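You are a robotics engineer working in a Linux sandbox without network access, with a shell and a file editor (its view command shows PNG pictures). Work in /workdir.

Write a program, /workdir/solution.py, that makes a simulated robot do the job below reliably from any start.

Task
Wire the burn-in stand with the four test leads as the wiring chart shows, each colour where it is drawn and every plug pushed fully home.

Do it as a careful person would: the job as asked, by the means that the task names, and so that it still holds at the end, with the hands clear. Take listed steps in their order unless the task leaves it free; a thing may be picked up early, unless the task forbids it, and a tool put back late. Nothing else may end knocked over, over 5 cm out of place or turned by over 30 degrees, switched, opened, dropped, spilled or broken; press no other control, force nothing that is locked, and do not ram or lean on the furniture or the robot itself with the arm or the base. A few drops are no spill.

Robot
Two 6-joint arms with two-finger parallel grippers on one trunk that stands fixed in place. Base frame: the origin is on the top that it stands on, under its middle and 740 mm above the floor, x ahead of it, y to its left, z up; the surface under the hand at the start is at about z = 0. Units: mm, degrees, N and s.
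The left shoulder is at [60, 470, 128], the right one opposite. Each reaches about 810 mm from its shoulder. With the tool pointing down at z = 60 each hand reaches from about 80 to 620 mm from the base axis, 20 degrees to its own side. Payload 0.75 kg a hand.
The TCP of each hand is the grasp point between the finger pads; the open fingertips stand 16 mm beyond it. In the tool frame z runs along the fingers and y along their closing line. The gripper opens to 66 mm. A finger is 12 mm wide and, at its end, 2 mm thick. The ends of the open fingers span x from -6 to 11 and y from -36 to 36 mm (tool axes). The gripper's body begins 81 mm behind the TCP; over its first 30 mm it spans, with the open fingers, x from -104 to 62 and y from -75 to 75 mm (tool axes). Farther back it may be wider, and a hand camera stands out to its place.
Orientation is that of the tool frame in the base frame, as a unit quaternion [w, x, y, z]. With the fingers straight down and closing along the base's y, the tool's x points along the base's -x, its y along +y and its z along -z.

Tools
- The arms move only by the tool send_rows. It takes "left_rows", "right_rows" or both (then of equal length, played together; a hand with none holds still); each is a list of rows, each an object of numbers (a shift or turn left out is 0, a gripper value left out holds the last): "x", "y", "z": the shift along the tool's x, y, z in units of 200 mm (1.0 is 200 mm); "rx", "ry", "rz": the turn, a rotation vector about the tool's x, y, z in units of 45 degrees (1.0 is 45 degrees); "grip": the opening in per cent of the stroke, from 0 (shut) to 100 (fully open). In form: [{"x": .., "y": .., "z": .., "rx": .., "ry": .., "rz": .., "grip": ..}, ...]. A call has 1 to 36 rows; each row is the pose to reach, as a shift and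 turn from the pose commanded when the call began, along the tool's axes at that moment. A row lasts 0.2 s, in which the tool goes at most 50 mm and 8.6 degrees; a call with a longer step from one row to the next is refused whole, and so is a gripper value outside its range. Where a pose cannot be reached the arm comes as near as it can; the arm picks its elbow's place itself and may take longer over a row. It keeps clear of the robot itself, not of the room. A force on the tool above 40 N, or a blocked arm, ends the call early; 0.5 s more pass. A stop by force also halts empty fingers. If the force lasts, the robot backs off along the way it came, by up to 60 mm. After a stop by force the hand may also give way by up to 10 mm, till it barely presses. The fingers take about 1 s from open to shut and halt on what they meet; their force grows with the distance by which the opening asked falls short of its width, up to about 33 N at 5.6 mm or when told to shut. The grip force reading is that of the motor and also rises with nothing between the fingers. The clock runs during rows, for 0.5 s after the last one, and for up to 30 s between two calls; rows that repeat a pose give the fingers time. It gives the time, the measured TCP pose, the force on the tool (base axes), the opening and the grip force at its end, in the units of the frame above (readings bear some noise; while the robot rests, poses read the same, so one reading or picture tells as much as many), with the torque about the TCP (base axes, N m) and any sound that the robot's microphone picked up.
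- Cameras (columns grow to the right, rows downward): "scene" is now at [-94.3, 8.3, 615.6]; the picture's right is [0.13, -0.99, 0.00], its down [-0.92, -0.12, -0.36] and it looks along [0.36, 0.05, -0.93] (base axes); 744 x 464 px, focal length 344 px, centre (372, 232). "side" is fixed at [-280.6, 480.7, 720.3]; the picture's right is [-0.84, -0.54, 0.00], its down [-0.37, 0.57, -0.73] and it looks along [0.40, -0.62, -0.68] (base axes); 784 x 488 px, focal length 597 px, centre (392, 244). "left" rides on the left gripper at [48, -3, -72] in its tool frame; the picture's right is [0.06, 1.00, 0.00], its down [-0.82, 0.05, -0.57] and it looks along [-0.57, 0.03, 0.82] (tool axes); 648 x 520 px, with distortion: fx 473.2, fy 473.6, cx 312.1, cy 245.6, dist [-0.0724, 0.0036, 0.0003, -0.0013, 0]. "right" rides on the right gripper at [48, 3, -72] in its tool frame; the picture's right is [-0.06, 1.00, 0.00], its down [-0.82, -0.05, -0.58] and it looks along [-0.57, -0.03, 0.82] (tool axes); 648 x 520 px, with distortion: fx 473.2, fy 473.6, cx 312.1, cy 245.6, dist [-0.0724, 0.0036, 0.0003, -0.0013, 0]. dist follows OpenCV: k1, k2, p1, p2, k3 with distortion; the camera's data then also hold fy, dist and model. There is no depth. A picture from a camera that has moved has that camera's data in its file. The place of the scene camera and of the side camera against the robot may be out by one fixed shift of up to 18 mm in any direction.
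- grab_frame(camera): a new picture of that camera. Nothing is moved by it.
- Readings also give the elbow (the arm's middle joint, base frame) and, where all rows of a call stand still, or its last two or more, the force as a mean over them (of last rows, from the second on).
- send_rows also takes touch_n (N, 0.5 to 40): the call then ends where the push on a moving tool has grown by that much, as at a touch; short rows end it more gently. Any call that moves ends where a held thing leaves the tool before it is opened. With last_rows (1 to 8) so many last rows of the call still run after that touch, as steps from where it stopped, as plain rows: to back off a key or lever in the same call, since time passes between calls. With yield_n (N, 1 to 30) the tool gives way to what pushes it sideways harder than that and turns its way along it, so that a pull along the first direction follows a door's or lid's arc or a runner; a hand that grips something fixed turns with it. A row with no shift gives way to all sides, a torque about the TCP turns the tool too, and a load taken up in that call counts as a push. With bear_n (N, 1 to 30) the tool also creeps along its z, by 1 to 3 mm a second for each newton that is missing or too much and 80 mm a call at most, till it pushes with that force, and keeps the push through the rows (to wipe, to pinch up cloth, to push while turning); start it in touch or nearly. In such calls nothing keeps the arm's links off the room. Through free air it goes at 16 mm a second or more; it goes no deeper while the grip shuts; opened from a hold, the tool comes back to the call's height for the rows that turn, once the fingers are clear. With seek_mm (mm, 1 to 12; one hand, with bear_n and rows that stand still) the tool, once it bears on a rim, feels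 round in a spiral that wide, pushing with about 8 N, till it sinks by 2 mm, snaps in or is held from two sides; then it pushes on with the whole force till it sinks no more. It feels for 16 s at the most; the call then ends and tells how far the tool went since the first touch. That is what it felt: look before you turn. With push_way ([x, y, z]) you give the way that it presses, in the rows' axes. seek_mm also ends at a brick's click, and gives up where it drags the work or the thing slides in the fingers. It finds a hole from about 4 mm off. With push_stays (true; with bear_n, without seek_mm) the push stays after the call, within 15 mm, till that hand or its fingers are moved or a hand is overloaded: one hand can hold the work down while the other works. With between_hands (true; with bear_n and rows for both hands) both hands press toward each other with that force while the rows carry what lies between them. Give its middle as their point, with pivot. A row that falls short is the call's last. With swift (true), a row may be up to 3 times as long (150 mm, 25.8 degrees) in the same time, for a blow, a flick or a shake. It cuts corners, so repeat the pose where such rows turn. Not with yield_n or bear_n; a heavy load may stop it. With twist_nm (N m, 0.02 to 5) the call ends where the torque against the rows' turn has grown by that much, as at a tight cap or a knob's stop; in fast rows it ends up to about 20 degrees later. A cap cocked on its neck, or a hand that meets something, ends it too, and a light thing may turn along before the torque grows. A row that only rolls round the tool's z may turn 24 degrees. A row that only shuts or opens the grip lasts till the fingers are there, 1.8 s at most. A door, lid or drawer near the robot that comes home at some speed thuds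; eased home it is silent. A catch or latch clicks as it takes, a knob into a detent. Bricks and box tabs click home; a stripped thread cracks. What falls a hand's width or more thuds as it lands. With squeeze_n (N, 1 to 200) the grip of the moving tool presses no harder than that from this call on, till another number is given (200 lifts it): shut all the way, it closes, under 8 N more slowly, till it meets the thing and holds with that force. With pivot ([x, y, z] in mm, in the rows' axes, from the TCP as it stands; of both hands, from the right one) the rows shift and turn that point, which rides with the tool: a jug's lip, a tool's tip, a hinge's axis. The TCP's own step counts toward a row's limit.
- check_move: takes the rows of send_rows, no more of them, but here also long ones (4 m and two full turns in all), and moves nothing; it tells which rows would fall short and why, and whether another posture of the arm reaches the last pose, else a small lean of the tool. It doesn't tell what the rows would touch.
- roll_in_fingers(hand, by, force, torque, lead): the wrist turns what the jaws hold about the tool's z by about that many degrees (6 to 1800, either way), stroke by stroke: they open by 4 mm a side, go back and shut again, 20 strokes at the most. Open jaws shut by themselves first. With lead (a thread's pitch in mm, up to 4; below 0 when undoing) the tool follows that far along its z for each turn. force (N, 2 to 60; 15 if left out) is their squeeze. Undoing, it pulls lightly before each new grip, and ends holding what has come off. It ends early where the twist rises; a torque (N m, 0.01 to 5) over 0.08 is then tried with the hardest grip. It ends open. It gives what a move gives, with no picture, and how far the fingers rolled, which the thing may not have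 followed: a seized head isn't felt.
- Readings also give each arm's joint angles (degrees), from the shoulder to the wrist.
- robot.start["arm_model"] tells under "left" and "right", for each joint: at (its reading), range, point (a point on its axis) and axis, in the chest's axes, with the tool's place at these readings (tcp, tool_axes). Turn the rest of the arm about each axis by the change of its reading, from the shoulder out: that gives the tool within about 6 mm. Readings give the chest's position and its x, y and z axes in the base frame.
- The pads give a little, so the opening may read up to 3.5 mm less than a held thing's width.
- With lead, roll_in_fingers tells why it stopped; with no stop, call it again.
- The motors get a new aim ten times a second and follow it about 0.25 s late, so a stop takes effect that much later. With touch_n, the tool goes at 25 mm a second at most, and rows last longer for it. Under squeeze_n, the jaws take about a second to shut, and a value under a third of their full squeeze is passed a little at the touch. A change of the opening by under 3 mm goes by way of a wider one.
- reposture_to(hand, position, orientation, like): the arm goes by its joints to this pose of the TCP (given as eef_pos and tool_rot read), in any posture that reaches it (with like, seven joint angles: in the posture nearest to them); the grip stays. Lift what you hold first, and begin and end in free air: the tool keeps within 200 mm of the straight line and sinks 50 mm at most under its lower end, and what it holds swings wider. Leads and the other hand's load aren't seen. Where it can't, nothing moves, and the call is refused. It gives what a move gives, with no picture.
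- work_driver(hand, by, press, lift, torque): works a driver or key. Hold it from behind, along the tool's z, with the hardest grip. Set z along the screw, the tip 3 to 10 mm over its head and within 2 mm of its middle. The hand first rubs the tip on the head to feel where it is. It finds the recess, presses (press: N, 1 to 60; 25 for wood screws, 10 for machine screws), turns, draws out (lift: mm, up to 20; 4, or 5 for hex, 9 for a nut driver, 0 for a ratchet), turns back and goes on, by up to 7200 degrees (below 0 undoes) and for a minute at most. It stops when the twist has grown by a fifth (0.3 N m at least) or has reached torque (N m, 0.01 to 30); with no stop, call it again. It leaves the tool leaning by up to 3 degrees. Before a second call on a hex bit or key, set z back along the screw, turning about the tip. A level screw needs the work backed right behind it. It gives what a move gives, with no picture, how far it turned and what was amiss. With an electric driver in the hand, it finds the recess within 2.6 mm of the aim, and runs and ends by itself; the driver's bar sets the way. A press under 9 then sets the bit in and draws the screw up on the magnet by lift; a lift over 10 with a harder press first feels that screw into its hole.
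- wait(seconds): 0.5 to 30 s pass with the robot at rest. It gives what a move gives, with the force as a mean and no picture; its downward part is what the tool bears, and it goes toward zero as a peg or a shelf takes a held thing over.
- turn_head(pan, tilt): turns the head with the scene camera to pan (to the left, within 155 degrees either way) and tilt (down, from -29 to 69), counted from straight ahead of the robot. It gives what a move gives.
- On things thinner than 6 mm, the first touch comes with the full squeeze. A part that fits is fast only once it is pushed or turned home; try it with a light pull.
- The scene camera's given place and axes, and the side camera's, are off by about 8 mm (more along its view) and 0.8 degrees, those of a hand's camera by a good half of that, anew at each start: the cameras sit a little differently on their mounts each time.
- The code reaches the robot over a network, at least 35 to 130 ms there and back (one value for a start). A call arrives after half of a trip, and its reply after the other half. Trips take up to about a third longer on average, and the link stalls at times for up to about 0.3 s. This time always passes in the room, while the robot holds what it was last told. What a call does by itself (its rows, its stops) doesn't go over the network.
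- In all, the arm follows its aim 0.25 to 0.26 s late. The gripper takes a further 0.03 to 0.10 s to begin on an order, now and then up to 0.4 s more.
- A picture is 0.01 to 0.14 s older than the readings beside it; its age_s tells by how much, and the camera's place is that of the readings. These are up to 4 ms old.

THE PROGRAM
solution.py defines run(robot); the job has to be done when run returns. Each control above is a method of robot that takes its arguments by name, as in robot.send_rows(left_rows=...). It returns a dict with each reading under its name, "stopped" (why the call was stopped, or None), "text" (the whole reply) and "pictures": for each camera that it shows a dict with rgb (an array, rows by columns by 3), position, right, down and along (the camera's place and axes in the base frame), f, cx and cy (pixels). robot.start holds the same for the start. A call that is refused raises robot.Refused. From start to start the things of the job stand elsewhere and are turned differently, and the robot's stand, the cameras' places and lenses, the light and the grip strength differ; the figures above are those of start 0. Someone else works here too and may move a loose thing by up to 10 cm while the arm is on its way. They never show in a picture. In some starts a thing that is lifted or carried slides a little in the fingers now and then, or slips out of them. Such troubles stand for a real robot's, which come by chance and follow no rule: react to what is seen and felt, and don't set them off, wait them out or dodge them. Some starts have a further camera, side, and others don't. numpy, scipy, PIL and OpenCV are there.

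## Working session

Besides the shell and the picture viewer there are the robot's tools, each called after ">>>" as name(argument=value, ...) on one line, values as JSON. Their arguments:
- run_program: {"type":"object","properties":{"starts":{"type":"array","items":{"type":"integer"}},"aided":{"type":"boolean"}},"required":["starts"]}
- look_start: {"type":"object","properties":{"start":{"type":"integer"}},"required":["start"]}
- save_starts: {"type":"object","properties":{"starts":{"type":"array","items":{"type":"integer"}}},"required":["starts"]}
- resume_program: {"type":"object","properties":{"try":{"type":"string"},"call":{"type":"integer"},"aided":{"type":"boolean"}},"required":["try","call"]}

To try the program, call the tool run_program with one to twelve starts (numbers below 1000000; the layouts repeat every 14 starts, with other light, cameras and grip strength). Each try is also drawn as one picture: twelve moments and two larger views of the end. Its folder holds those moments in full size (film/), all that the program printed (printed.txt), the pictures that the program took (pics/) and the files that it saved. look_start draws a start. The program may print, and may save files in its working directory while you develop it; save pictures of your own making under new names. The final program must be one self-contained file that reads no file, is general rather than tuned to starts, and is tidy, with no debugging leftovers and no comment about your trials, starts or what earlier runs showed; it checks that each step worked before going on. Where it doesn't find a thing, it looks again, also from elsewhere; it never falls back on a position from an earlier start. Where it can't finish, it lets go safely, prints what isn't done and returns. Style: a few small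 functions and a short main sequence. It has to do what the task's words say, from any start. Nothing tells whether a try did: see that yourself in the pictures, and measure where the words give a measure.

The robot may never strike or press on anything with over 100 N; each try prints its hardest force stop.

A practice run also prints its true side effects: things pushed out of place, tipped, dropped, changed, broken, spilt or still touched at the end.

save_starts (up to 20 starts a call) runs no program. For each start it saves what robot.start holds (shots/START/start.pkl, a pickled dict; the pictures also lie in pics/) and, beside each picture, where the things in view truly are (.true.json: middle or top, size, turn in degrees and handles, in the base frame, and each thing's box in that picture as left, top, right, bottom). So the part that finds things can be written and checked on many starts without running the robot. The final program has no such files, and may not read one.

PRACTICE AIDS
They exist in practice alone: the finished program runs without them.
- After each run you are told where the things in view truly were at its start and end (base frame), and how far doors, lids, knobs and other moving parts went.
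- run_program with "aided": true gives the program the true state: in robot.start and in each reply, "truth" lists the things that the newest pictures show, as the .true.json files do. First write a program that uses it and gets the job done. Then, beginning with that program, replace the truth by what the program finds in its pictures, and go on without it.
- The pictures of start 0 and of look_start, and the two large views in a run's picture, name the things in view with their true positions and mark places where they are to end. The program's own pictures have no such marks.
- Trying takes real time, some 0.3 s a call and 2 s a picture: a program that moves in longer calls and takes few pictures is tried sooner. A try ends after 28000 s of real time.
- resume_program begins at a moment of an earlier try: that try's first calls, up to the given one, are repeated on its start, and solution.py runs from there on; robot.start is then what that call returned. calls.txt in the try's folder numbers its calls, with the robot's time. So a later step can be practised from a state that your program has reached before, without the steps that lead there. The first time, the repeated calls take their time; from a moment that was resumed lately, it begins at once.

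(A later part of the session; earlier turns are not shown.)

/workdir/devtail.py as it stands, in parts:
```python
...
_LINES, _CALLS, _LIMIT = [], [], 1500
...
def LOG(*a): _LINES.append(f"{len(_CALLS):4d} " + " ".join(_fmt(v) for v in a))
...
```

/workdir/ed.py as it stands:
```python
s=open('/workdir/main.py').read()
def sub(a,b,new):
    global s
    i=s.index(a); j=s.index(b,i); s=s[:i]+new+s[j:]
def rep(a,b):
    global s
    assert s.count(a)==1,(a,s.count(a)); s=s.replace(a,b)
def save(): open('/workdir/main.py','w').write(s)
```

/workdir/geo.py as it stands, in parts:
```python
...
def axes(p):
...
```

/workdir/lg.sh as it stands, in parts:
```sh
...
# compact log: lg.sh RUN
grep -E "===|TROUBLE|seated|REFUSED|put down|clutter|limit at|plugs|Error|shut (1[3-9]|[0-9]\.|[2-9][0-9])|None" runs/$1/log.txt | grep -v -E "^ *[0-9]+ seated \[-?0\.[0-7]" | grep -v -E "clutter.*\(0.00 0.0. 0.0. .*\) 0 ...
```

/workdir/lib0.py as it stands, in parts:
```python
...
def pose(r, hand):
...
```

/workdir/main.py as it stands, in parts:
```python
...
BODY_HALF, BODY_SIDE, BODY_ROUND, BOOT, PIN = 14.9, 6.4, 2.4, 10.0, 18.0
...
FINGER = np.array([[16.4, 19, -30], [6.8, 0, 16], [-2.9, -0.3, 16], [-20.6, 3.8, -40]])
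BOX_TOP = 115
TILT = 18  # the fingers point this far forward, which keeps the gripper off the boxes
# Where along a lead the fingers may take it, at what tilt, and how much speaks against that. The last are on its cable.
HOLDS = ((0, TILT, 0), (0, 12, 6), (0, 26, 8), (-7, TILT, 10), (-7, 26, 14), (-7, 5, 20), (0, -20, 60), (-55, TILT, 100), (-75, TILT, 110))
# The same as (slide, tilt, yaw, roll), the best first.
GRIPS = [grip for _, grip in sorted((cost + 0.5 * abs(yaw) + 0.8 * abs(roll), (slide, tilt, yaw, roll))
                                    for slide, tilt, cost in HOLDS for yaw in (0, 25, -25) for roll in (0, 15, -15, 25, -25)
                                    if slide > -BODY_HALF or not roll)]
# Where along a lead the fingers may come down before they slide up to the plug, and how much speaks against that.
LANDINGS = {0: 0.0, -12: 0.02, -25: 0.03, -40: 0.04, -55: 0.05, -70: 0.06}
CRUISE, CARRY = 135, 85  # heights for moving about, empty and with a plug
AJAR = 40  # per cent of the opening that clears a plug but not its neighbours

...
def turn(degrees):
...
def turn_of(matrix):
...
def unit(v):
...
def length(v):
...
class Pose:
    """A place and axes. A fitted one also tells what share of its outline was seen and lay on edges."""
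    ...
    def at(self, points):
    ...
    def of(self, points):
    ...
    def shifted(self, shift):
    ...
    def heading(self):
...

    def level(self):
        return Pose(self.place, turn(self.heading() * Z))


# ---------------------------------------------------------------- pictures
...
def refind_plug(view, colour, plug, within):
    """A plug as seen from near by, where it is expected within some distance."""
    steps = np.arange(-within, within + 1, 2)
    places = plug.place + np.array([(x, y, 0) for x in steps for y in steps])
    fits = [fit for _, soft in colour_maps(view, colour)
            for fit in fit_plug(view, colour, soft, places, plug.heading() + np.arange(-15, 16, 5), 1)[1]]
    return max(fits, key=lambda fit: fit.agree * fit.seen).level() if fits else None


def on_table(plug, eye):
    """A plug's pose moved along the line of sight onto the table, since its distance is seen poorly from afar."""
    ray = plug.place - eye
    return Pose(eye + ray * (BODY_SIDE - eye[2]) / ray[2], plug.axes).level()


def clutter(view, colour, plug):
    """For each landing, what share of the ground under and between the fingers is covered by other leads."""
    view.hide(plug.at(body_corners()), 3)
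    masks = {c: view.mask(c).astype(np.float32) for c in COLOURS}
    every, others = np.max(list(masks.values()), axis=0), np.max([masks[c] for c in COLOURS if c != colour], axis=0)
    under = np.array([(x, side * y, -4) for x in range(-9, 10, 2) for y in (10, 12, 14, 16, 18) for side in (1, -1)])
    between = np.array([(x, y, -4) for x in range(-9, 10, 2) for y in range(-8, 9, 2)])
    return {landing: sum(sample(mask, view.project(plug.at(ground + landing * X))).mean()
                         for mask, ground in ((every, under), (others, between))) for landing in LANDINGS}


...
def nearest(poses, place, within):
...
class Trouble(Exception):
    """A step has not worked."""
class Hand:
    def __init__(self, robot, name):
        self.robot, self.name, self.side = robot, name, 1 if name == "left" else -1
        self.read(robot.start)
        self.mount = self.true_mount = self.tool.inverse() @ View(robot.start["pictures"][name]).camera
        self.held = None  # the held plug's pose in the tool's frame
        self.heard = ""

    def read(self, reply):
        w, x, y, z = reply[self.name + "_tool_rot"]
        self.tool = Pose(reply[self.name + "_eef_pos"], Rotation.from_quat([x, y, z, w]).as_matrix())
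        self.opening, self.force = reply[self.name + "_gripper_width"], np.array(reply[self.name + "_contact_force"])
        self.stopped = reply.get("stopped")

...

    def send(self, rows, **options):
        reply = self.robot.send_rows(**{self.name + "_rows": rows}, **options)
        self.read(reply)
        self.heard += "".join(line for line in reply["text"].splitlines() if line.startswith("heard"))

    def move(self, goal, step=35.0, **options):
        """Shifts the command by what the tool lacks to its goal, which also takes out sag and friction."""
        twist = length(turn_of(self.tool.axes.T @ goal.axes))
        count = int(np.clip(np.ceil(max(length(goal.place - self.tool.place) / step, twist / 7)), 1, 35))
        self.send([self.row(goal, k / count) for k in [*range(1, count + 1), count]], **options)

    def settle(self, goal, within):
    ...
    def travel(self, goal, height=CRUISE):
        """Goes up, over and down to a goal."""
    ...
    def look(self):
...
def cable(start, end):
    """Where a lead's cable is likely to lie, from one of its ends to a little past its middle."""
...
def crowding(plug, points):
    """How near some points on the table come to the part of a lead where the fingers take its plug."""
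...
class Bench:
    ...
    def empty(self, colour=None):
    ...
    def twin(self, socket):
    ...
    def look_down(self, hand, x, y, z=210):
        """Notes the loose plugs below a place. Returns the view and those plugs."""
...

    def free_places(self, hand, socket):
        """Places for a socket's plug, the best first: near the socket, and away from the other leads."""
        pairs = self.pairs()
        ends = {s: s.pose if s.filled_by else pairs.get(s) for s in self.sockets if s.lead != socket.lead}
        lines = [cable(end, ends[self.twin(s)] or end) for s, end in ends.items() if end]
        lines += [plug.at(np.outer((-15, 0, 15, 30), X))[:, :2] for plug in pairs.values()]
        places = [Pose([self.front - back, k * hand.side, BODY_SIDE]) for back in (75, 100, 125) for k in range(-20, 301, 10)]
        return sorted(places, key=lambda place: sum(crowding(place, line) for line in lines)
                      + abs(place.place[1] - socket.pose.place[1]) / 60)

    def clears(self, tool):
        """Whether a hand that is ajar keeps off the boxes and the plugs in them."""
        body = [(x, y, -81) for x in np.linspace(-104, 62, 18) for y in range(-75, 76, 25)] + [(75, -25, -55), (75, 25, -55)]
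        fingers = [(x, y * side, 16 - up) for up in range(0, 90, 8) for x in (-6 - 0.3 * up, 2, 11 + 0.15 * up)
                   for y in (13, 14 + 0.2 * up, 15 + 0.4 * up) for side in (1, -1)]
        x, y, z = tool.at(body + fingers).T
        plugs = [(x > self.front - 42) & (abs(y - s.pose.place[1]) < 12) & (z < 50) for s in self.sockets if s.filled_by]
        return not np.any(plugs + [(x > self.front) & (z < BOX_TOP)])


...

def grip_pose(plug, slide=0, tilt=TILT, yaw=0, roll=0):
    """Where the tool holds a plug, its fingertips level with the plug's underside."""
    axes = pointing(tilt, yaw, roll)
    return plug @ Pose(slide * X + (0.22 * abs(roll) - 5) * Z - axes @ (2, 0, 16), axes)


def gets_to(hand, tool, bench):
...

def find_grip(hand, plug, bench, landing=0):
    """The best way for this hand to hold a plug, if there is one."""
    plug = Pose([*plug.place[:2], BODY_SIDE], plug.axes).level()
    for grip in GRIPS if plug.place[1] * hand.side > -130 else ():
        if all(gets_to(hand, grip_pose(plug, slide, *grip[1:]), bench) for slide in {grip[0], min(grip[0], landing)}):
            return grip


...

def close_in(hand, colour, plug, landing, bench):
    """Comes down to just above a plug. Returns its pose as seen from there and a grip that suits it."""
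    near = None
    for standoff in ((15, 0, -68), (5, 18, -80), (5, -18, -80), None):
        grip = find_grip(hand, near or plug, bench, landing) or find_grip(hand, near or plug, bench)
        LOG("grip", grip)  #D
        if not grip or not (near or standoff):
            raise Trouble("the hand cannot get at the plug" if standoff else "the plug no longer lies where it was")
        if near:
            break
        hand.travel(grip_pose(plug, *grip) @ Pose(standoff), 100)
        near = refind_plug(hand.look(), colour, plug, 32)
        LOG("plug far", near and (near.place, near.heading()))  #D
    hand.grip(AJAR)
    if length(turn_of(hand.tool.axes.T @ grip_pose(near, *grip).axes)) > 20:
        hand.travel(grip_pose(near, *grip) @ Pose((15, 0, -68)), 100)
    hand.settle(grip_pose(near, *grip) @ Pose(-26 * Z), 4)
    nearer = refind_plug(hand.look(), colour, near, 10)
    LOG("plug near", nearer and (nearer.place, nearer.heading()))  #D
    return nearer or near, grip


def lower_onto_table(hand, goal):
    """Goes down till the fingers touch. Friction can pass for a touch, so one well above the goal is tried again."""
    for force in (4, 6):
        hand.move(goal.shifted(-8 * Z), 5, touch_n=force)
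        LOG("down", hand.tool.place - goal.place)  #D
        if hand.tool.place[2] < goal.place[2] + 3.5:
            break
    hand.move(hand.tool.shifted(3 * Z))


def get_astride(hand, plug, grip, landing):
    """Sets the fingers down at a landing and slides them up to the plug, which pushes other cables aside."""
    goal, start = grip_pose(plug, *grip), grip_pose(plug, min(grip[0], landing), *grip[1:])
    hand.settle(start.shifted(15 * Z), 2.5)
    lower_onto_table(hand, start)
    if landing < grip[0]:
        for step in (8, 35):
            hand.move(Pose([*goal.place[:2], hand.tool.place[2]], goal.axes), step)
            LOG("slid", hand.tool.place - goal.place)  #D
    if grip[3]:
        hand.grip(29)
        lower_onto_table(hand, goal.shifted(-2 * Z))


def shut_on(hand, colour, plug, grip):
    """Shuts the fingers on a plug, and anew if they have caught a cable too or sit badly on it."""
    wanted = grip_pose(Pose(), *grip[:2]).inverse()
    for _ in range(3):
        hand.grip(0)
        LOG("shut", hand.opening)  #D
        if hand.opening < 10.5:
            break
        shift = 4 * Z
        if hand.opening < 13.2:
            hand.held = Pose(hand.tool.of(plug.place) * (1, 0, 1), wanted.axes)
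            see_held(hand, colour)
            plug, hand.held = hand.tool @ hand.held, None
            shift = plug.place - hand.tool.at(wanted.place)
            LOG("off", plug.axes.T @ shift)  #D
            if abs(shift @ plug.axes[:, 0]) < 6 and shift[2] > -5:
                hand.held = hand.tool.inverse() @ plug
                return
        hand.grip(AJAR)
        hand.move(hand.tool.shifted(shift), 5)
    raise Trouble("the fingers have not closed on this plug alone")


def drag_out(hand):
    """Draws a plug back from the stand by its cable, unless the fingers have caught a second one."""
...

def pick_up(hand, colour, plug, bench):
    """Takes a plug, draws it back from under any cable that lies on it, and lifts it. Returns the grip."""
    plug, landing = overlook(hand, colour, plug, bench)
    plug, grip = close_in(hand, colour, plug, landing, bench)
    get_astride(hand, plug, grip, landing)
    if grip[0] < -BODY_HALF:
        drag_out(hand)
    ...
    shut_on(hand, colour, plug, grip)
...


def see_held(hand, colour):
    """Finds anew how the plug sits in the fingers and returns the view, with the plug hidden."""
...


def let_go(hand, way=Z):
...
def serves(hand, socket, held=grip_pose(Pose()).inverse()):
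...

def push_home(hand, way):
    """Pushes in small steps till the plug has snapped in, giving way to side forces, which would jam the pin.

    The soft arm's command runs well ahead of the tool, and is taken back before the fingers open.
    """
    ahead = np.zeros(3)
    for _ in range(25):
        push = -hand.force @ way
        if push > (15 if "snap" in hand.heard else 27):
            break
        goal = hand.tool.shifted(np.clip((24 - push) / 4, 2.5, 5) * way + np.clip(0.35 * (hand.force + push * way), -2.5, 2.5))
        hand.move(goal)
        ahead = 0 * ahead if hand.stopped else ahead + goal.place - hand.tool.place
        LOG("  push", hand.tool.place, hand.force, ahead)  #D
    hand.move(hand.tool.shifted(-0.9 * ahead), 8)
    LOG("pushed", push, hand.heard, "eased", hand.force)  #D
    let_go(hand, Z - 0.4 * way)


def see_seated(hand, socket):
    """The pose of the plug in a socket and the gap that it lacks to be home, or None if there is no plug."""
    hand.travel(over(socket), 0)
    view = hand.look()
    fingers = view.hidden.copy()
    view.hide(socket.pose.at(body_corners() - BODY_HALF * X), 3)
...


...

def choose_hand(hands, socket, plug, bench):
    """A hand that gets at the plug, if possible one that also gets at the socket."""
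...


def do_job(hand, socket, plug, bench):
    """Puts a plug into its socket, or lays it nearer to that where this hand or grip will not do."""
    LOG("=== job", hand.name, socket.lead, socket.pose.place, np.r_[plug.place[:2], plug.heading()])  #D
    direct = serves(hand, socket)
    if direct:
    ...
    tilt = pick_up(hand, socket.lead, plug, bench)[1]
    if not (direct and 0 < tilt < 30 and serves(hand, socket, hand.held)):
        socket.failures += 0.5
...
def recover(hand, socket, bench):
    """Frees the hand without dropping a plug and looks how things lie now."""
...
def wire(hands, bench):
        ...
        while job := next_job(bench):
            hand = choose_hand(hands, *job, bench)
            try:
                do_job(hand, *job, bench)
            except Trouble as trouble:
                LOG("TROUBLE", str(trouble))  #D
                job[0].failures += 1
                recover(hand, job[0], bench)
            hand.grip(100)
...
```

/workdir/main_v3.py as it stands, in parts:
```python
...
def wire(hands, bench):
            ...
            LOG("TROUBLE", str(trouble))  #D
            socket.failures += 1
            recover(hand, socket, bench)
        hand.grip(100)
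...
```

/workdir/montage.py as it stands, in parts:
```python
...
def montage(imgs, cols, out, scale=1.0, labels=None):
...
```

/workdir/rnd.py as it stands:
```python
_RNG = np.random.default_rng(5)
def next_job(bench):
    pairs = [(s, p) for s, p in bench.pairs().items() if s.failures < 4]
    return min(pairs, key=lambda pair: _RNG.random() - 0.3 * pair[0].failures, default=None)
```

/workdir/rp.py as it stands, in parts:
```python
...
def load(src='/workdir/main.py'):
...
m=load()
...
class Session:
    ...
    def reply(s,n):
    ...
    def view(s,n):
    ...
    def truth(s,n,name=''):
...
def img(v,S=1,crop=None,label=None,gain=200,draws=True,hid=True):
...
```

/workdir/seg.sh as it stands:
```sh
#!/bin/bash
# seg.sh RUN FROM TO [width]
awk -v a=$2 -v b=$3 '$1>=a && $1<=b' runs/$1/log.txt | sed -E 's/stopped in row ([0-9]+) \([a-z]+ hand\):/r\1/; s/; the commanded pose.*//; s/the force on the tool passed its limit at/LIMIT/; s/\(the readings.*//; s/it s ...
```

```bash
cd /workdir && ./seg.sh 026_start143 308 320 130;  ./seg.sh 026_start143 462 480 130; echo; cat > t32.py <<'E'
import pickle,glob,numpy as np,sys,re
for run in sorted(sum([glob.glob('runs/'+a+'*') for a in sys.argv[1:]],[])):
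    st,C=pickle.load(open(run+'/calls.pkl','rb')); out=[]
    for i,(n,kw,r) in enumerate(C):
        if n=='send_rows' and 'heard: snap' in r['text']:
            h='left' if 'left_rows' in kw else 'right'; y=r[h+'_eef_pos'][1]*(1 if h=='left' else -1)
            p=C[i-1][2].get(h+'_contact_force',[0,0,0]) if 'seek_mm' not in kw else None
            out.append(f"{y:.0f}:"+('seek' if p is None else f"{-p[0]:.0f}>{-r[h+'_contact_force'][0]:.0f}"))
    print(run,' '.join(out))
E
python3 t32.py 026
```

```text
 308 held [1.8 0.2 12.5] [0.4 14.5 -0.1] 1.00 0.88
 308 track tip [-2.3 0.1 2.7] turn [0.0 -3.8 0.4] [292.4 300.0 37.5] 1.00 0.50
 310 held [1.8 0.2 12.6] [0.4 13.8 -0.1] 1.00 1.00
 310 track tip [-4.6 -0.6 -0.3] turn [-0.0 0.1 -0.0] [292.6 300.2 37.8] 1.00 0.70
 311   . {bear_n: 10, seek_mm: 5} [271.8 299.0 50.7] F [-0.2 1.0 2.1] 11.90 () r10 sank
 312 held [2.1 0.1 11.9] [0.3 13.2 0.2] 0.80 0.66
 312 track tip [13.1 -0.1 0.7] turn [-0.1 -0.0 0.5] [292.2 299.7 37.7] 1.00 0.17
 313   push [271.9 299.2 50.8] [-6.8 2.3 3.9] [4.8 0.2 0.4]
 314   push [272.0 299.3 51.0] [-10.4 3.9 1.7] [9.0 1.0 1.5]
 315   push [273.8 299.6 51.1] [-13.3 2.7 4.2] [10.6 2.2 2.0]
 316   push [273.9 299.4 51.2] [-15.1 1.2 2.3] [13.2 3.5 3.4]
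 317   push [273.9 299.3 51.3] [-23.4 5.5 1.8] [15.7 4.1 4.0]
 318   push [273.6 299.3 51.3] [-25.1 2.3 1.4] [18.4 6.3 4.6]
 319   push [273.4 299.3 51.4] [-30.0 3.8 3.9] [21.1 7.3 5.0]
 320 pushed 29.94  eased [-3.0 -0.9 4.2]
 462 pushed 27.18  eased [-3.8 -0.6 5.3]
 467 seated [-8.2 0.0 -0.0] 1.00 [-0.1 -0.0 0.1] 1.00 0.67
 472   push [276.2 -245.6 50.8] [-5.9 -1.6 6.5] [4.4 0.5 1.1]
 473   push [276.7 -246.0 50.9] [-8.7 0.0 3.2] [8.4 0.0 3.6]
 474   push [277.7 -246.0 51.2] [-10.6 0.4 1.5] [11.2 -0.3 4.8]
 475   push [278.7 -246.0 51.1] [-13.1 0.4 2.7] [13.5 -0.5 5.8]
 476   push [279.2 -246.1 51.1] [-14.9 -1.9 1.2] [15.7 -0.7 7.1]
 477   push [281.1 -246.2 51.1] [-12.7 0.6 -2.2] [16.2 -1.6 7.9]
 478   . {} [282.8 -246.3 51.1] F [-14.1 1.6 -0.9] 11.90 (heard: snap) 
 478   push [282.8 -246.3 51.1] [-14.1 1.6 -0.9] [17.3 -1.7 7.6]
 479   push [283.0 -246.2 51.1] [-19.0 -1.6 1.2] [19.6 -1.6 7.6]
 480 pushed 18.81 heard: snap eased [-4.2 3.3 8.2]

runs/026_start140 194:seek 305:seek 354:14>15 84:16>18 131:seek -19:19>16 145:seek
runs/026_start143 300:11>11 196:seek 246:13>14 250:20>20 126:22>22 78:10>10
runs/026_start144 81:17>16 302:seek 198:seek 250:seek 252:seek -22:19>15 25:15>14 128:seek
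runs/026_start153 74:seek 299:22>24 208:14>17 258:13>19 246:seek -14:9>11 34:7>9
```

```bash
cd /workdir && for r in 143 153 144 140; do echo "-- $r"; grep -E "===|TROUBLE|put down|clutter|grip|shut|drag|None|limit at|off \[|slid" runs/026_start$r/log.txt | sed -E '/shut|drag|clutter/! s/\.[0-9]([] ])/\1/g; s/0\.([0-9][0-9])/\1/g; s/=== job//; s/^ *([0-9]+) (grip|shut|drag|off|slid|put|TROU|plug|clut)/\2/; s/stopped in.*limit at/LIMIT/; s/TROUBLE the/T:/' | awk '/^ *[0-9]+  (left|right)/{printf "\n"} {printf "%s | ", $0}' | sed -E 's/\[[0-9]+ (-?[0-9]+) [0-9]+\] \[[^]]*\]/\1/' | grep -v -E "\(00 0. .*\) 0 \| grip \(0 18 0 0\) \| grip \(0 18 0 0\) \| shut 1[12]\.[0-9]+ \| off [^|]*\| $" | cut -c1-330; done
```

```text
-- 143

 506  left black 250 | clutter [181.2 349.5 64.6] (00 00 00 00 00 20) 0 | grip (0 26 0 0) | grip (0 18 25 0) | shut 11.90 | off [-5 -0 -2] | 
 577  right yellow 20 | clutter [243.1 -270.2 -31.5] (05 18 10 00 08 21) -40 | grip (-55 18 0 0) | grip (-55 18 0 0) | drag 1.40 | T: plug lay too near the stand | 
 872  right blue -26 | clutter [202.6 -23.5 62.7] (03 05 19 21 19 19) 0 | grip (0 18 0 0) | grip (0 18 0 0) | plug near None | shut 11.90 | off [-1 0 -0] | 
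-- 153

  90  left black 79 | clutter [235.1 314.2 16.4] (00 00 00 00 00 00) 0 | grip (0 18 0 0) | grip (0 26 0 0) | shut 11.80 | off [-3 0 -3] | 
 146  left red 302 | clutter [244.9 124.7 9.8] (00 00 00 05 19 21) 0 | grip (0 18 0 0) | grip (-7 26 0 0) | shut 11.80 | off [-2 0 -1] | 
 262  right yellow -262 | clutter [128.4 -200.2 26.6] (25 21 09 00 00 00) -40 | grip (0 18 0 0) | grip (0 18 0 0) | slid [-2 -1 4] | slid [0 -0 5] | shut 11.80 | off [0 -0 -3] | 
 349  left black 250 | clutter [224.7 376.2 66.6] (00 00 00 00 00 04) 0 | grip (0 18 25 -15) | grip (0 26 -25 0) | shut 11.80 | off [-0 0 -3] | 
 418  right yellow 22 | clutter [182.1 -146.2 38.2] (00 00 00 12 29 23) 0 | grip (0 18 0 0) | grip (0 18 0 0) | shut 11.80 | off [-11 -0 0] | shut 11.80 | off [-1 -0 0] | 
 790  left red 125 | clutter [255.1 58.5 -32.3] (00 00 02 14 17 19) 0 | grip (-55 18 0 0) | grip (-7 18 0 25) | shut 13.10 | off [0 0 -14] | shut 14.60 | shut 13.80 | T: fingers have not closed on this plug alone | 
 850  left red 124 | clutter [260.0 63.3 -41.8] (00 04 18 21 17 10) -12 | grip (-75 18 0 0) | grip (-75 18 0 0) | drag 2.60 | T: plug lay too near the stand | 
 895  left red 124 | clutter [212.7 76.1 -38.9] (05 14 15 17 16 12) 0 | grip (0 18 0 0) | grip (0 18 0 0) | shut 12.50 | off [-17 -0 -0] | shut 12.60 | off [-3 -0 -1] |  926   . {} [223 94 20] F [0 3 0] 13.30 () LIMIT 40 N (the readings are from after the stop); the commanded pose is now the measured one | T: plug has slipped ou
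 953  left red 124 | clutter [268.1 215.3 -35.0] (00 00 00 00 06 20) 0 | grip (-75 18 0 0) | grip (0 18 0 25) | shut 13.00 | off [-7 0 -2] | shut 13.10 | off [10 1 -9] | shut 14.90 | T: fingers have not closed on this plug alone | 
-- 144

 146  left red 306 | clutter [158.3 126.6 -0.5] (02 11 15 19 20 21) 0 | grip (0 18 0 0) | grip (0 18 0 0) | shut 11.70 | off [-1 0 0] | 
 196  right blue -206 | clutter [237.3 -148.8 15.0] (00 00 00 00 00 06) 0 | grip (0 18 0 0) | grip (0 26 0 0) | shut 12.00 | off [-3 0 -0] | 
 316  left black 256 | clutter [218.9 323.5 30.4] (00 00 06 19 21 21) 0 | grip (0 18 0 0) | grip (0 26 0 0) | shut 12.00 | off [-0 0 -2] | 
 368  right yellow 27 | clutter [130.9 -189.2 -27.9] (08 00 00 00 04 47) -12 | grip (0 18 0 0) | grip (0 18 0 0) | slid [-1 3 0] | slid [1 -0 0] | shut 11.70 | off [-3 -0 -0] | 
-- 140

 274  left red 191 | clutter [184.3 -7.3 42.2] (04 19 22 17 07 00) 0 | grip (0 18 0 0) | grip (0 18 0 0) | shut 12.00 | off [0 0 0] | 
 450  left black 141 | clutter [118.3 266.1 158.4] (00 00 00 00 00 00) 0 | grip (0 18 25 0) | grip (0 18 0 0) | shut 12.00 | off [-0 0 -2] | put down [210 109 18] | 
 717  right blue -135 | clutter [189.0 -156.4 41.9] (10 17 20 18 21 23) 0 | grip (0 18 0 0) | grip (0 18 0 0) | shut 12.00 | off [-3 0 -0] | 
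 773  right red 15 | clutter [234.8 -65.5 -34.6] (00 00 00 00 00 00) 0 | grip (0 26 0 0) | grip (0 18 0 15) | shut 12.00 | off [0 0 -1] | 
 973  left black 146 | clutter [170.4 212.4 144.9] (00 00 17 27 14 00) 0 | grip (0 18 25 -25) | grip (0 18 0 0) | shut 12.00 | off [1 0 0] | put down [203 129 15] | 
1226  left black 145 | clutter [177.7 170.3 144.2] (12 04 00 00 00 00) 0 | grip (0 26 25 -25) | grip (0 18 0 0) | shut 12.00 | off [5 0 -1] | put down [204 129 18] | 
1771  left black 145 | clutter [183.0 154.8 143.8] (00 00 00 00 00 00) 0 | grip (0 26 25 -25) | grip (0 12 0 -15) | shut 12.00 | off [13 0 -6] | shut 12.00 | off [3 0 -2] | put down [207 129 17] | 
2206  left black 145 | clutter [200.1 161.9 121.2] (00 00 00 00 00 00) -12 | grip (0 -20 -25 0) | grip (-7 5 -25 0) | slid [0 -1 2] | slid [-1 0 2] | shut 12.00 | off [3 0 -0] | 
```

```bash
cd /workdir && ./seg.sh 026_start153 905 930 130; python3 - <<'E'
from rp import *
S=Session('026_start153'); ns=[n for n in S.files if 900<=n<=940][:8]
montage([img(S.view(n),1,None,n) for n in ns],4,'/workdir/v/a.png',0.55)
for n in ns: print(n,[(t['centre'],t['yaw']+90) for t in S.truth(n,'red plug') if t['centre'][2]<35 or t['centre'][1]<290],end=' ')
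E
```

```text
 907 plug far ([211.4 58.7 6.4] -39.92)
 908 grip (0 18 0 0)
 912 plug near ([219.3 46.0 -9.1] -42.30)
 917 down [8.0 1.2 18.7]
 918 down [9.9 0.1 18.8]
 920 shut 12.50
 921 held [16.6 -0.7 5.2] [-0.2 21.2 2.2] 1.00 0.10
 921 off [-17.3 -0.1 -0.3]
 924 shut 12.60
 925 held [4.1 -0.2 11.9] [-0.3 17.7 0.5] 1.00 0.33
 925 off [-3.3 -0.2 -1.7]
 926   . {} [223.3 94.4 20.9] F [0.4 3.7 0.1] 13.30 () r4 LIMIT 40 N 
 927   . {} [222.8 94.2 21.2] F [0.7 -0.8 0.3] 10.20 (heard: rip) r3 the arm was blocked
 928 held [6.2 0.2 11.7] [-0.4 16.5 -0.2] 0.04 0.00
 930   . {} [222.8 94.2 21.2] F [-0.5 -0.2 0.4] 10.20 () r3 the arm was blocked
903 [([207.0, 62.0, 7.0], -41.0)] 907 [([207.0, 62.0, 7.0], -41.0)] 912 [([207.0, 62.0, 7.0], -44.0)] 921 [([222.0, 62.0, 9.0], -40.0)] 925 [([220.0, 61.0, 7.0], -42.0)] 928 [([264.0, 198.0, 7.0], 227.0)] 
```

View /workdir/v/a.png

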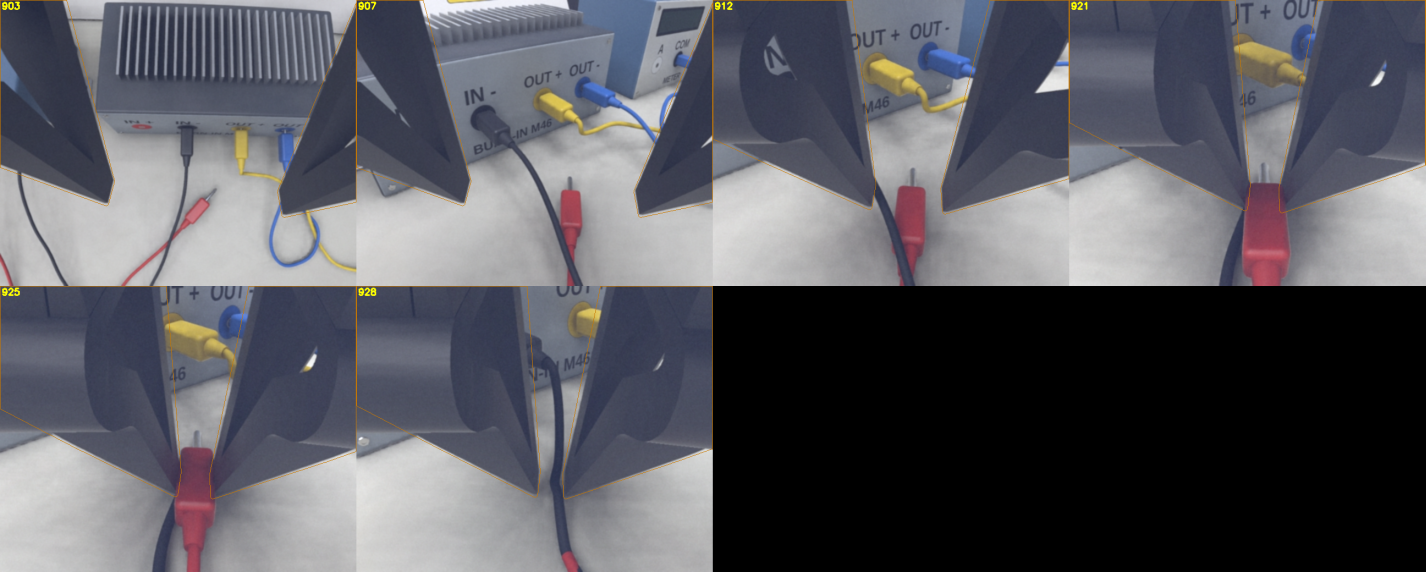

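```bash
cd /workdir && python3 - <<'E'
import glob,re,numpy as np
np.set_printoptions(precision=1,suppress=True,linewidth=170)
R=[]
for f in sorted(glob.glob('runs/02[36]*/log.txt')):
    far=near=down=None
    for l in open(f):
        v=[float(x) for x in re.findall(r'-?\d+\.\d+',l)]
        if 'plug far' in l and v: far=v; near=down=None
        elif 'plug near' in l and v: near=v
        elif ' down' in l and 'put' not in l: down=v
        elif ' off ' in l and near and down: R.append([far[2],near[2],np.hypot(far[0]-near[0],far[1]-near[1]),down[2],*v]); near=None
R=np.array(R); print(len(R)); print(np.percentile(np.c_[R,R[:,1]-R[:,0]],[0,5,25,50,75,95,100],axis=0))
print(R[(abs(R[:,1]-R[:,0])>5)|(abs(R[:,4])>5)|(abs(R[:,3])>5)])
E
grep -h "heard: rip" runs/0*/log.txt | wc -l; grep -l "heard: rip" runs/0*/log.txt; cat runs/0*/log.txt | grep -o "heard: [a-z, ]*" | sort | uniq -c
```

```text
69
[[  0.5  -9.1   0.1  -4.6 -17.3  -0.3 -14.4 -17. ]
 [  1.7   3.1   0.3  -0.4  -4.8  -0.2  -3.9  -3.4]
 [  3.9   5.3   1.3   0.8  -2.7   0.   -2.2  -0.2]
 [  5.8   7.    2.4   1.4  -1.2   0.1  -0.8   1.3]
 [  8.3   9.3   3.8   2.1   0.3   0.2  -0.3   2.4]
 [ 11.9  11.5  10.6   5.8   1.8   0.3   0.2   3.8]
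 [ 22.2  16.   15.   18.8  13.    0.9   0.6   8.2]]
[[  3.    3.   10.4   6.   -3.    0.2  -0.6]
 [  3.9   1.9   8.    5.4  -4.2   0.2  -1.2]
 [ 22.2   5.2  14.9   2.6   0.    0.2  -3.3]
 [  2.2   3.5   3.1  14.9  -0.8   0.9 -14.4]
 [  1.9  10.1   2.6  -0.4   1.9   0.1   0.6]
 [  7.4  10.6   3.3   1.1   5.4   0.1  -1.4]
 [ 18.   16.   12.8  -4.6  13.    0.2  -6.1]
 [  1.4   3.2   8.4   3.3 -11.7  -0.3   0.2]
 [  7.2   1.7   7.5  11.6   0.    0.5 -14.1]
 [  6.4  -9.1  15.   18.8 -17.3  -0.1  -0.3]
 [  5.4  10.2   6.9   1.8  -7.6   0.2  -2.8]]
1
runs/026_start153/log.txt
      9 heard: pop
      1 heard: rip
    176 heard: snap
      3 heard: snap 
     28 heard: snap eased 
```

```bash
cd /workdir && cat > edit3.py <<'E'
from ed import *
rep('TILT = 18  #','TILT = 21  #')
sub('# Where along a lead the fingers may take it','CRUISE, CARRY','''# Where along a lead the fingers may take it, at what tilt, and how much speaks against that. The last are on its cable.
HOLDS = ((-2, TILT, 0), (-2, 28, 7), (-7, 15, 8), (-7, 26, 12), (-7, 8, 25), (0, -20, 60), (-55, TILT, 100), (-75, TILT, 110))
# The same as (slide, tilt, yaw, roll), the best first.
GRIPS = [grip for _, grip in sorted((cost + 0.5 * abs(yaw) + {0: 0, 15: 15, 25: 150}[abs(roll)], (slide, tilt, yaw, roll))
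                                    for slide, tilt, cost in HOLDS for yaw in (0, 25, -25) for roll in (0, 15, -15, 25, -25)
                                    if slide > -BODY_HALF or not roll)]
# Where along a lead the fingers may come down before they slide to their grip, and how much speaks against that.
LANDINGS = {0: 0.0, 12: 0.02, 24: 0.03, -12: 0.02, -25: 0.03, -40: 0.04, -55: 0.05, -70: 0.06}
''')
rep('''    return max(fits, key=lambda fit: fit.agree * fit.seen).level() if fits else None
''','''    return on_table(max(fits, key=lambda fit: fit.agree * fit.seen), view.camera.place, 5) if fits else None
''')
sub('def on_table(','def clutter(','''def on_table(plug, eye, within=0):
    """A plug's pose levelled and moved along the line of sight onto the table, since its distance is seen poorly."""
    ray, height = plug.place - eye, np.clip(plug.place[2], BODY_SIDE - within, BODY_SIDE + within)
    return Pose(eye + ray * (height - eye[2]) / ray[2], turn(plug.heading() * Z))


''')
rep('''
    def level(self):
        return Pose(self.place, turn(self.heading() * Z))
''','')
rep('''        self.robot, self.name, self.side = robot, name, 1 if name == "left" else -1
''','''        self.robot, self.name, self.side = robot, name, 1 if name == "left" else -1
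''')
sub('''        self.stopped = reply.get("stopped")''','''    def send(self''','''        self.wrist, self.stopped = self.side * reply[self.name + "_joint angles"][6], reply.get("stopped")

    def outward(self, pose):
        """The level direction from the shoulder to a pose."""
        return unit((pose.place - SHOULDER * (1, self.side, 1)) * (1, 1, 0))

    def turn_to(self, goal):
        """The turn to a goal about the tool's axes, the long way round where the wrist has no room for the short one."""
        by = turn_of(self.tool.axes.T @ goal.axes)
        swing = np.degrees(np.arcsin(np.cross(self.outward(self.tool), self.outward(goal))[2]))
        return by * (1 - 360 / length(by)) if abs(by[2]) > 70 and abs(self.wrist - by[2] - swing) > 180 else by

    def row(self, goal, share=1.0):
        values = np.r_[self.tool.of(goal.place) / 200, self.turn_to(goal) / 45] * share
        return dict(zip(("x", "y", "z", "rx", "ry", "rz"), values.tolist()))

''')
rep('''        twist = length(turn_of(self.tool.axes.T @ goal.axes))
        count = int(np.clip(np.ceil(max(length(goal.place - self.tool.place) / step, twist / 7)), 1, 35))
''','''        count = int(np.clip(np.ceil(max(length(goal.place - self.tool.place) / step, length(self.turn_to(goal)) / 7)), 1, 35))
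''')
rep('BOX_TOP = 115\n','SHOULDER = np.array([60, 470, 128])\nBOX_TOP = 115\n')
rep('def grip_pose(plug, slide=0, tilt=TILT, yaw=0, roll=0):','def grip_pose(plug, slide=-2, tilt=TILT, yaw=0, roll=0):')
sub('def find_grip(','def close_in(','''def landing_pose(plug, grip, landing):
    return grip_pose(plug, landing if landing and grip[0] > -BODY_HALF else grip[0], *grip[1:])


def find_grip(hand, plug, bench, landing=0):
    """The best way for this hand to hold a plug, if there is one. Only near the stand is it taken by its cable."""
    plug = Pose([*plug.place[:2], BODY_SIDE], plug.axes)
    for grip in GRIPS if plug.place[1] * hand.side > -130 else ():
        if grip[0] > -BODY_HALF or plug.place[0] > bench.front - 80 and not landing:
            if gets_to(hand, grip_pose(plug, *grip), bench) and (not landing or gets_to(hand, landing_pose(plug, grip, landing), bench)):
                return grip


def overlook(hand, colour, plug, bench):
    """Looks at a plug from above. Returns its pose, the best landing, and whether a cable may lie on its pin."""
    bench.plugs[colour].remove(plug)
    x, y = max(plug.place[0] + 20, 140), plug.place[1]
    for viewpoint in ((x, y), (x - 45, y + 45, 180), (x - 45, y - 45, 180)):
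        view, seen = bench.look_down(hand, *viewpoint)
        if found := nearest(seen[colour], plug.place, 50 if len(bench.empty(colour)) > 1 else 130):
            bench.plugs[colour].remove(found)
            tries, covered = bench.tries(colour, found), clutter(view, colour, found)
            landings = sorted(LANDINGS, key=lambda k: LANDINGS[k] + covered[k] + 0.1 * tries.count(k))
            landing = next(k for k in landings if not k or find_grip(hand, found, bench, k))
            LOG("clutter", np.r_[found.place[:2], found.heading()], list(covered.values()), landing)  #D
            bench.tried.append((colour, found.place, landing))
            return found, landing, landing < 0 or not landing and covered[24] > 0.02
    raise Trouble("the plug is not where it was seen")


''')
sub('def close_in(','def lower_onto_table(','''def hover(hand, plug, landing, bench, standoff):
    """Goes to stand off from the best grip on a plug, and returns that grip."""
    grip = find_grip(hand, plug, bench, landing) or find_grip(hand, plug, bench)
    LOG("grip", grip)  #D
    if not grip:
        raise Trouble("the hand cannot get at the plug")
    goal = grip_pose(plug, *grip)
    if length(hand.turn_to(goal)) > 20 or standoff[2] < -50:
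        hand.travel(goal @ Pose((15, standoff[1], -68)), 100)
    if standoff[2] > -50:
        hand.settle(goal @ Pose(standoff), 4)
    return grip


def close_in(hand, colour, plug, landing, bench):
    """Comes down to just above a plug. Returns its pose as seen from there and a grip that suits it."""
    for aside in (0, 18, -18):
        hover(hand, plug, landing, bench, (15, aside, -68))
        if near := refind_plug(hand.look(), colour, plug, 32):
            LOG("plug far", near.place, near.heading())  #D
            hand.grip(AJAR)
            grip = hover(hand, near, landing, bench, (0, 0, -26))
            nearer = refind_plug(hand.look(), colour, near, 10)
            LOG("plug near", nearer and (nearer.place, nearer.heading()))  #D
            return nearer or near, grip
    raise Trouble("the plug no longer lies where it was")


''')
sub('def get_astride(','def shut_on(','''def get_astride(hand, plug, grip, landing, bench):
    """Sets the fingers down at a landing and slides them to their grip, which pushes other cables aside."""
    goal, start = grip_pose(plug, *grip), landing_pose(plug, grip, landing)
    start = start if bench.clears(start) else goal
    hand.settle(start.shifted(15 * Z), 2.5)
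    lower_onto_table(hand, start)
    for step in (8, 35) if length(start.place - goal.place) > 3 else ():
        hand.move(Pose([*goal.place[:2], hand.tool.place[2]], goal.axes), step)
        LOG("slid", hand.tool.place - goal.place)  #D
    if grip[3]:
        hand.grip(29)
        lower_onto_table(hand, goal.shifted(-2 * Z))


''')
rep('if hand.opening < 13.2:','if hand.opening < (13.4 if grip[3] else 12.35):')
sub('def pick_up(','def see_held(','''def lift(hand, back):
    """Draws a held plug back and up, and lays it down again if a caught cable holds the hand back."""
    start = hand.tool
    for shift in (back + 10 * Z, 55 * Z):
        hand.move(hand.tool.shifted(shift), 5, touch_n=14)
        if hand.stopped:
            hand.move(start.shifted(2 * Z), 10)
            hand.held = None
            raise Trouble("another cable is caught in the fingers")


def pick_up(hand, colour, plug, bench):
    """Takes a plug from the table and returns the grip that it is held with."""
    plug, landing, pinned = overlook(hand, colour, plug, bench)
    plug, grip = close_in(hand, colour, plug, landing, bench)
    get_astride(hand, plug, grip, landing, bench)
    if grip[0] < -BODY_HALF:
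        drag_out(hand)
        raise Trouble("the plug lay too near the stand")
    shut_on(hand, colour, plug, grip)
    lift(hand, -(45 if pinned else 15) * plug.axes[:, 0])
    see_held(hand, colour)
    return grip


''')
sub('def push_home(','def see_seated(','''def push_home(hand, way):
    """Pushes in small steps till the plug has snapped in, and takes the push back before the fingers open.

    The soft arm's command runs well ahead of the tool. At first the hand gives way to side forces. Far to
    the side the shoulder soon has no more to give, and the rest of the push comes from reaching outward.
    """
    ahead = np.zeros(3)
    for _ in range(30):
        push, lead = -hand.force @ way, ahead @ way
        if push > (14 if "snap" in hand.heard else 27) or length(hand.force) > 34:
            break
        step = (5.5 if push < 0.6 * lead else 3) * way + np.clip(0.35 * (hand.force + push * way), -2.5, 2.5)
        goal = hand.tool.shifted(step if lead < 52 else 2.5 * hand.outward(hand.tool))
        hand.move(goal)
        ahead = 0 * ahead if hand.stopped else ahead + goal.place - hand.tool.place
        LOG("  push", hand.tool.place, hand.force, ahead)  #D
        if hand.stopped:
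            break
    hand.move(hand.tool.shifted(-0.9 * ahead), 8)
    LOG("pushed", push, hand.heard, "eased", hand.force)  #D
    let_go(hand, Z - 0.4 * way)


''')
rep('0 < tilt < 30 and','tilt > 0 and')
sub('    def free_places(','    def clears(','''    def free_places(self, hand, socket):
        """Places for a socket's plug, the best first: away from the other leads, now and once wired, and near the socket."""
        ends = {s: s.pose for s in self.sockets if s.lead != socket.lead}
        lines = [cable(end, ends[self.twin(s)]) for s, end in ends.items()]
        lines += [plug.at(np.outer(range(-90, 31, 15), X))[:, :2] for plug in self.pairs().values()]
        places = [Pose([self.front - back, k * hand.side, BODY_SIDE]) for back in (75, 100, 125) for k in range(-20, 301, 10)]
        return sorted(places, key=lambda place: sum(crowding(place, line) for line in lines)
                      + abs(place.place[1] - socket.pose.place[1]) / 150)

''')
sub('def next_job(','def choose_hand(','''def next_job(bench):
    """The socket and plug to begin with, in the order that lays the fewest cables over loose plugs.

    Where even that order would bury a plug, that one comes first, marked to be laid aside.
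    """
    pairs = {socket: plug for socket, plug in bench.pairs().items() if socket.failures < 7}

    @cache
    def covers(filled, twin_waits, socket):
        twin, (x, y, _) = bench.twin(filled), pairs[socket].place - filled.pose.place
        blocks = 4 * np.exp(-(y / 55) ** 2) * np.clip((x + 95) / 40, 0, 1)
        return blocks + crowding(pairs[socket], cable(filled.pose, pairs[twin] if twin_waits else twin.pose))

    def risk(socket, waiting):
        low, high = sorted((socket.pose.place[1], pairs[socket].place[1]))
        passed = [other for other in waiting if low < pairs[other].place[1] < high]
        filled = [s for s in pairs if s not in waiting]
        return (sum(0.6 if other.lead == socket.lead else 0.3 for other in passed)
                + min(sum(covers(s, bench.twin(s) in waiting, socket) for s in filled), BURIED) + total(waiting - {socket}))

    @cache
    def total(waiting):
        return min((risk(socket, waiting) for socket in waiting), default=0)

    if pairs:
        first = min(pairs, key=lambda socket: risk(socket, frozenset(pairs)) + 1.5 * socket.failures)
        buried = [s for s in pairs if s is not first and not s.failures and covers(first, bench.twin(first) in pairs, s) > BURIED]
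        LOG("risk", total(frozenset(pairs)), max([covers(first, bench.twin(first) in pairs, s) for s in pairs if s is not first], default=0))  #D
        return (buried[0], pairs[buried[0]], True) if buried else (first, pairs[first], False)


''')
rep('AJAR = 40','BURIED = 2.2  # how much cover makes it worth moving a loose plug out of the way\nAJAR = 40')
rep('def do_job(hand, socket, plug, bench):','def do_job(hand, socket, plug, aside, bench):')
rep('''lays it nearer to that where this hand or grip will not do."""''','''lays it on a free place if it is in the way or this hand or grip will not do."""''')
rep('np.r_[plug.place[:2], plug.heading()])  #D\n    direct = serves(hand, socket)','np.r_[plug.place[:2], plug.heading()], "aside" * aside)  #D\n    direct = not aside and serves(hand, socket)')
rep('''            hand = choose_hand(hands, *job, bench)
            try:
                do_job(hand, *job, bench)
''','''            socket, plug, aside = job
            hand = choose_hand(hands, socket, plug, bench)
            try:
                do_job(hand, socket, plug, aside, bench)
''')
rep('''                job[0].failures += 1
                recover(hand, job[0], bench)''','''                socket.failures += 1
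                recover(hand, socket, bench)''')
save()
E
python3 edit3.py && python3 - <<'E'
s=open('/workdir/t30.py').read()
i=s.index('    out=[]')
s=s[:i]+'''    out=[]; m._LINES.clear()
    while job:=m.next_job(b):
        s,p,aside=job; c=m._LINES[-1].split()[-1]; b.plugs[s.lead].remove(p)
        if aside:
            import types; q=b.free_places(types.SimpleNamespace(side=1 if p.place[1]+s.pose.place[1]>0 else -1),s)[0]; b.plugs[s.lead].append(q); s.failures+=.5
            out.append(f"MOVE {s.lead[:3]}({p.place[0]:.0f},{p.place[1]:.0f})>({q.place[0]:.0f},{q.place[1]:.0f})[{c}]"); continue
        out.append(f"{s.lead[:3]}{p.place[1]:.0f}>{s.pose.place[1]:.0f}"+(f"[{c}]" if float(c)>.5 else "")); s.filled_by=1
    print(st,m._LINES[0].split()[-2],' '.join(out))
'''
open('/workdir/t30.py','w').write(s)
E
python3 t30.py
```

```text
0 2.97 MOVE bla(116,147)>(212,90)[3.22] red2>200 red-55>25 blu-141>-125 yel-260>-78 yel-328>-350 blu-208>-300 bla217>150 bla90>-22
1 2.74 red114>125[1.24] bla226>78 bla295>250[0.67] red180>300 blu-59>-25 yel-201>22 yel-266>-250 blu-127>-200
2 2.59 red192>300 bla163>78[1.36] bla229>250 red126>125 blu-56>-25 yel-227>22 blu-126>-200 yel-293>-250
3 1.12 red135>125 blu-3>-25 bla288>78 red204>300 yel-245>22 blu-70>-200 yel-310>-250 bla356>250
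4 2.64 blu-67>-25 MOVE red(160,119)>(212,180)[2.80] bla250>78 bla319>250 yel-178>22 blu-134>-200 yel-239>-250 red49>125[0.63] red180>300
5 2.54 MOVE red(173,24)>(212,240)[2.40] bla144>-22 red-31>25 blu-160>-125 bla200>150 yel-286>-78 blu-229>-300 yel-351>-350 red240>200
6 3.10 MOVE bla(202,240)>(212,190)[3.28] bla310>250 red102>300 blu-79>-200[1.65] blu-17>-25 red33>125 yel-214>22 yel-282>-250 bla190>78
7 2.82 red7>200 red-56>25[1.68] yel-292>-350 blu-127>-300 blu-59>-125 yel-227>-78 bla160>-22 bla222>150
8 3.86 yel-215>-250 MOVE yel(168,-157)>(212,-100)[2.86] blu-27>-200 blu38>-25 MOVE red(156,88)>(212,190)[2.21] bla287>78 bla356>250[0.53] red24>125 red190>300 yel-100>22
9 2.18 red118>300[1.25] red50>125 blu-69>-25 yel-216>22 yel-279>-250 blu-126>-200 bla257>78 bla327>250
10 0.81 red55>25 blu-163>-125 bla188>-22 red124>200 yel-267>-78 blu-233>-300 yel-337>-350 bla252>150
11 2.85 bla161>-22[1.54] bla226>150 red3>200 red-61>25 blu-139>-125 yel-258>-78 blu-195>-300 yel-326>-350
12 3.25 red101>200[0.66] MOVE blu(228,-125)>(212,-220)[6.24] blu-55>-125 red32>25 yel-256>-78 yel-324>-350 bla234>-22 bla303>150 blu-220>-300
13 4.36 MOVE bla(233,299)>(212,190)[6.85] red113>300 red43>125 yel-197>-250 blu-66>-200 blu0>-25 yel-128>22 bla366>250 bla190>78
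```

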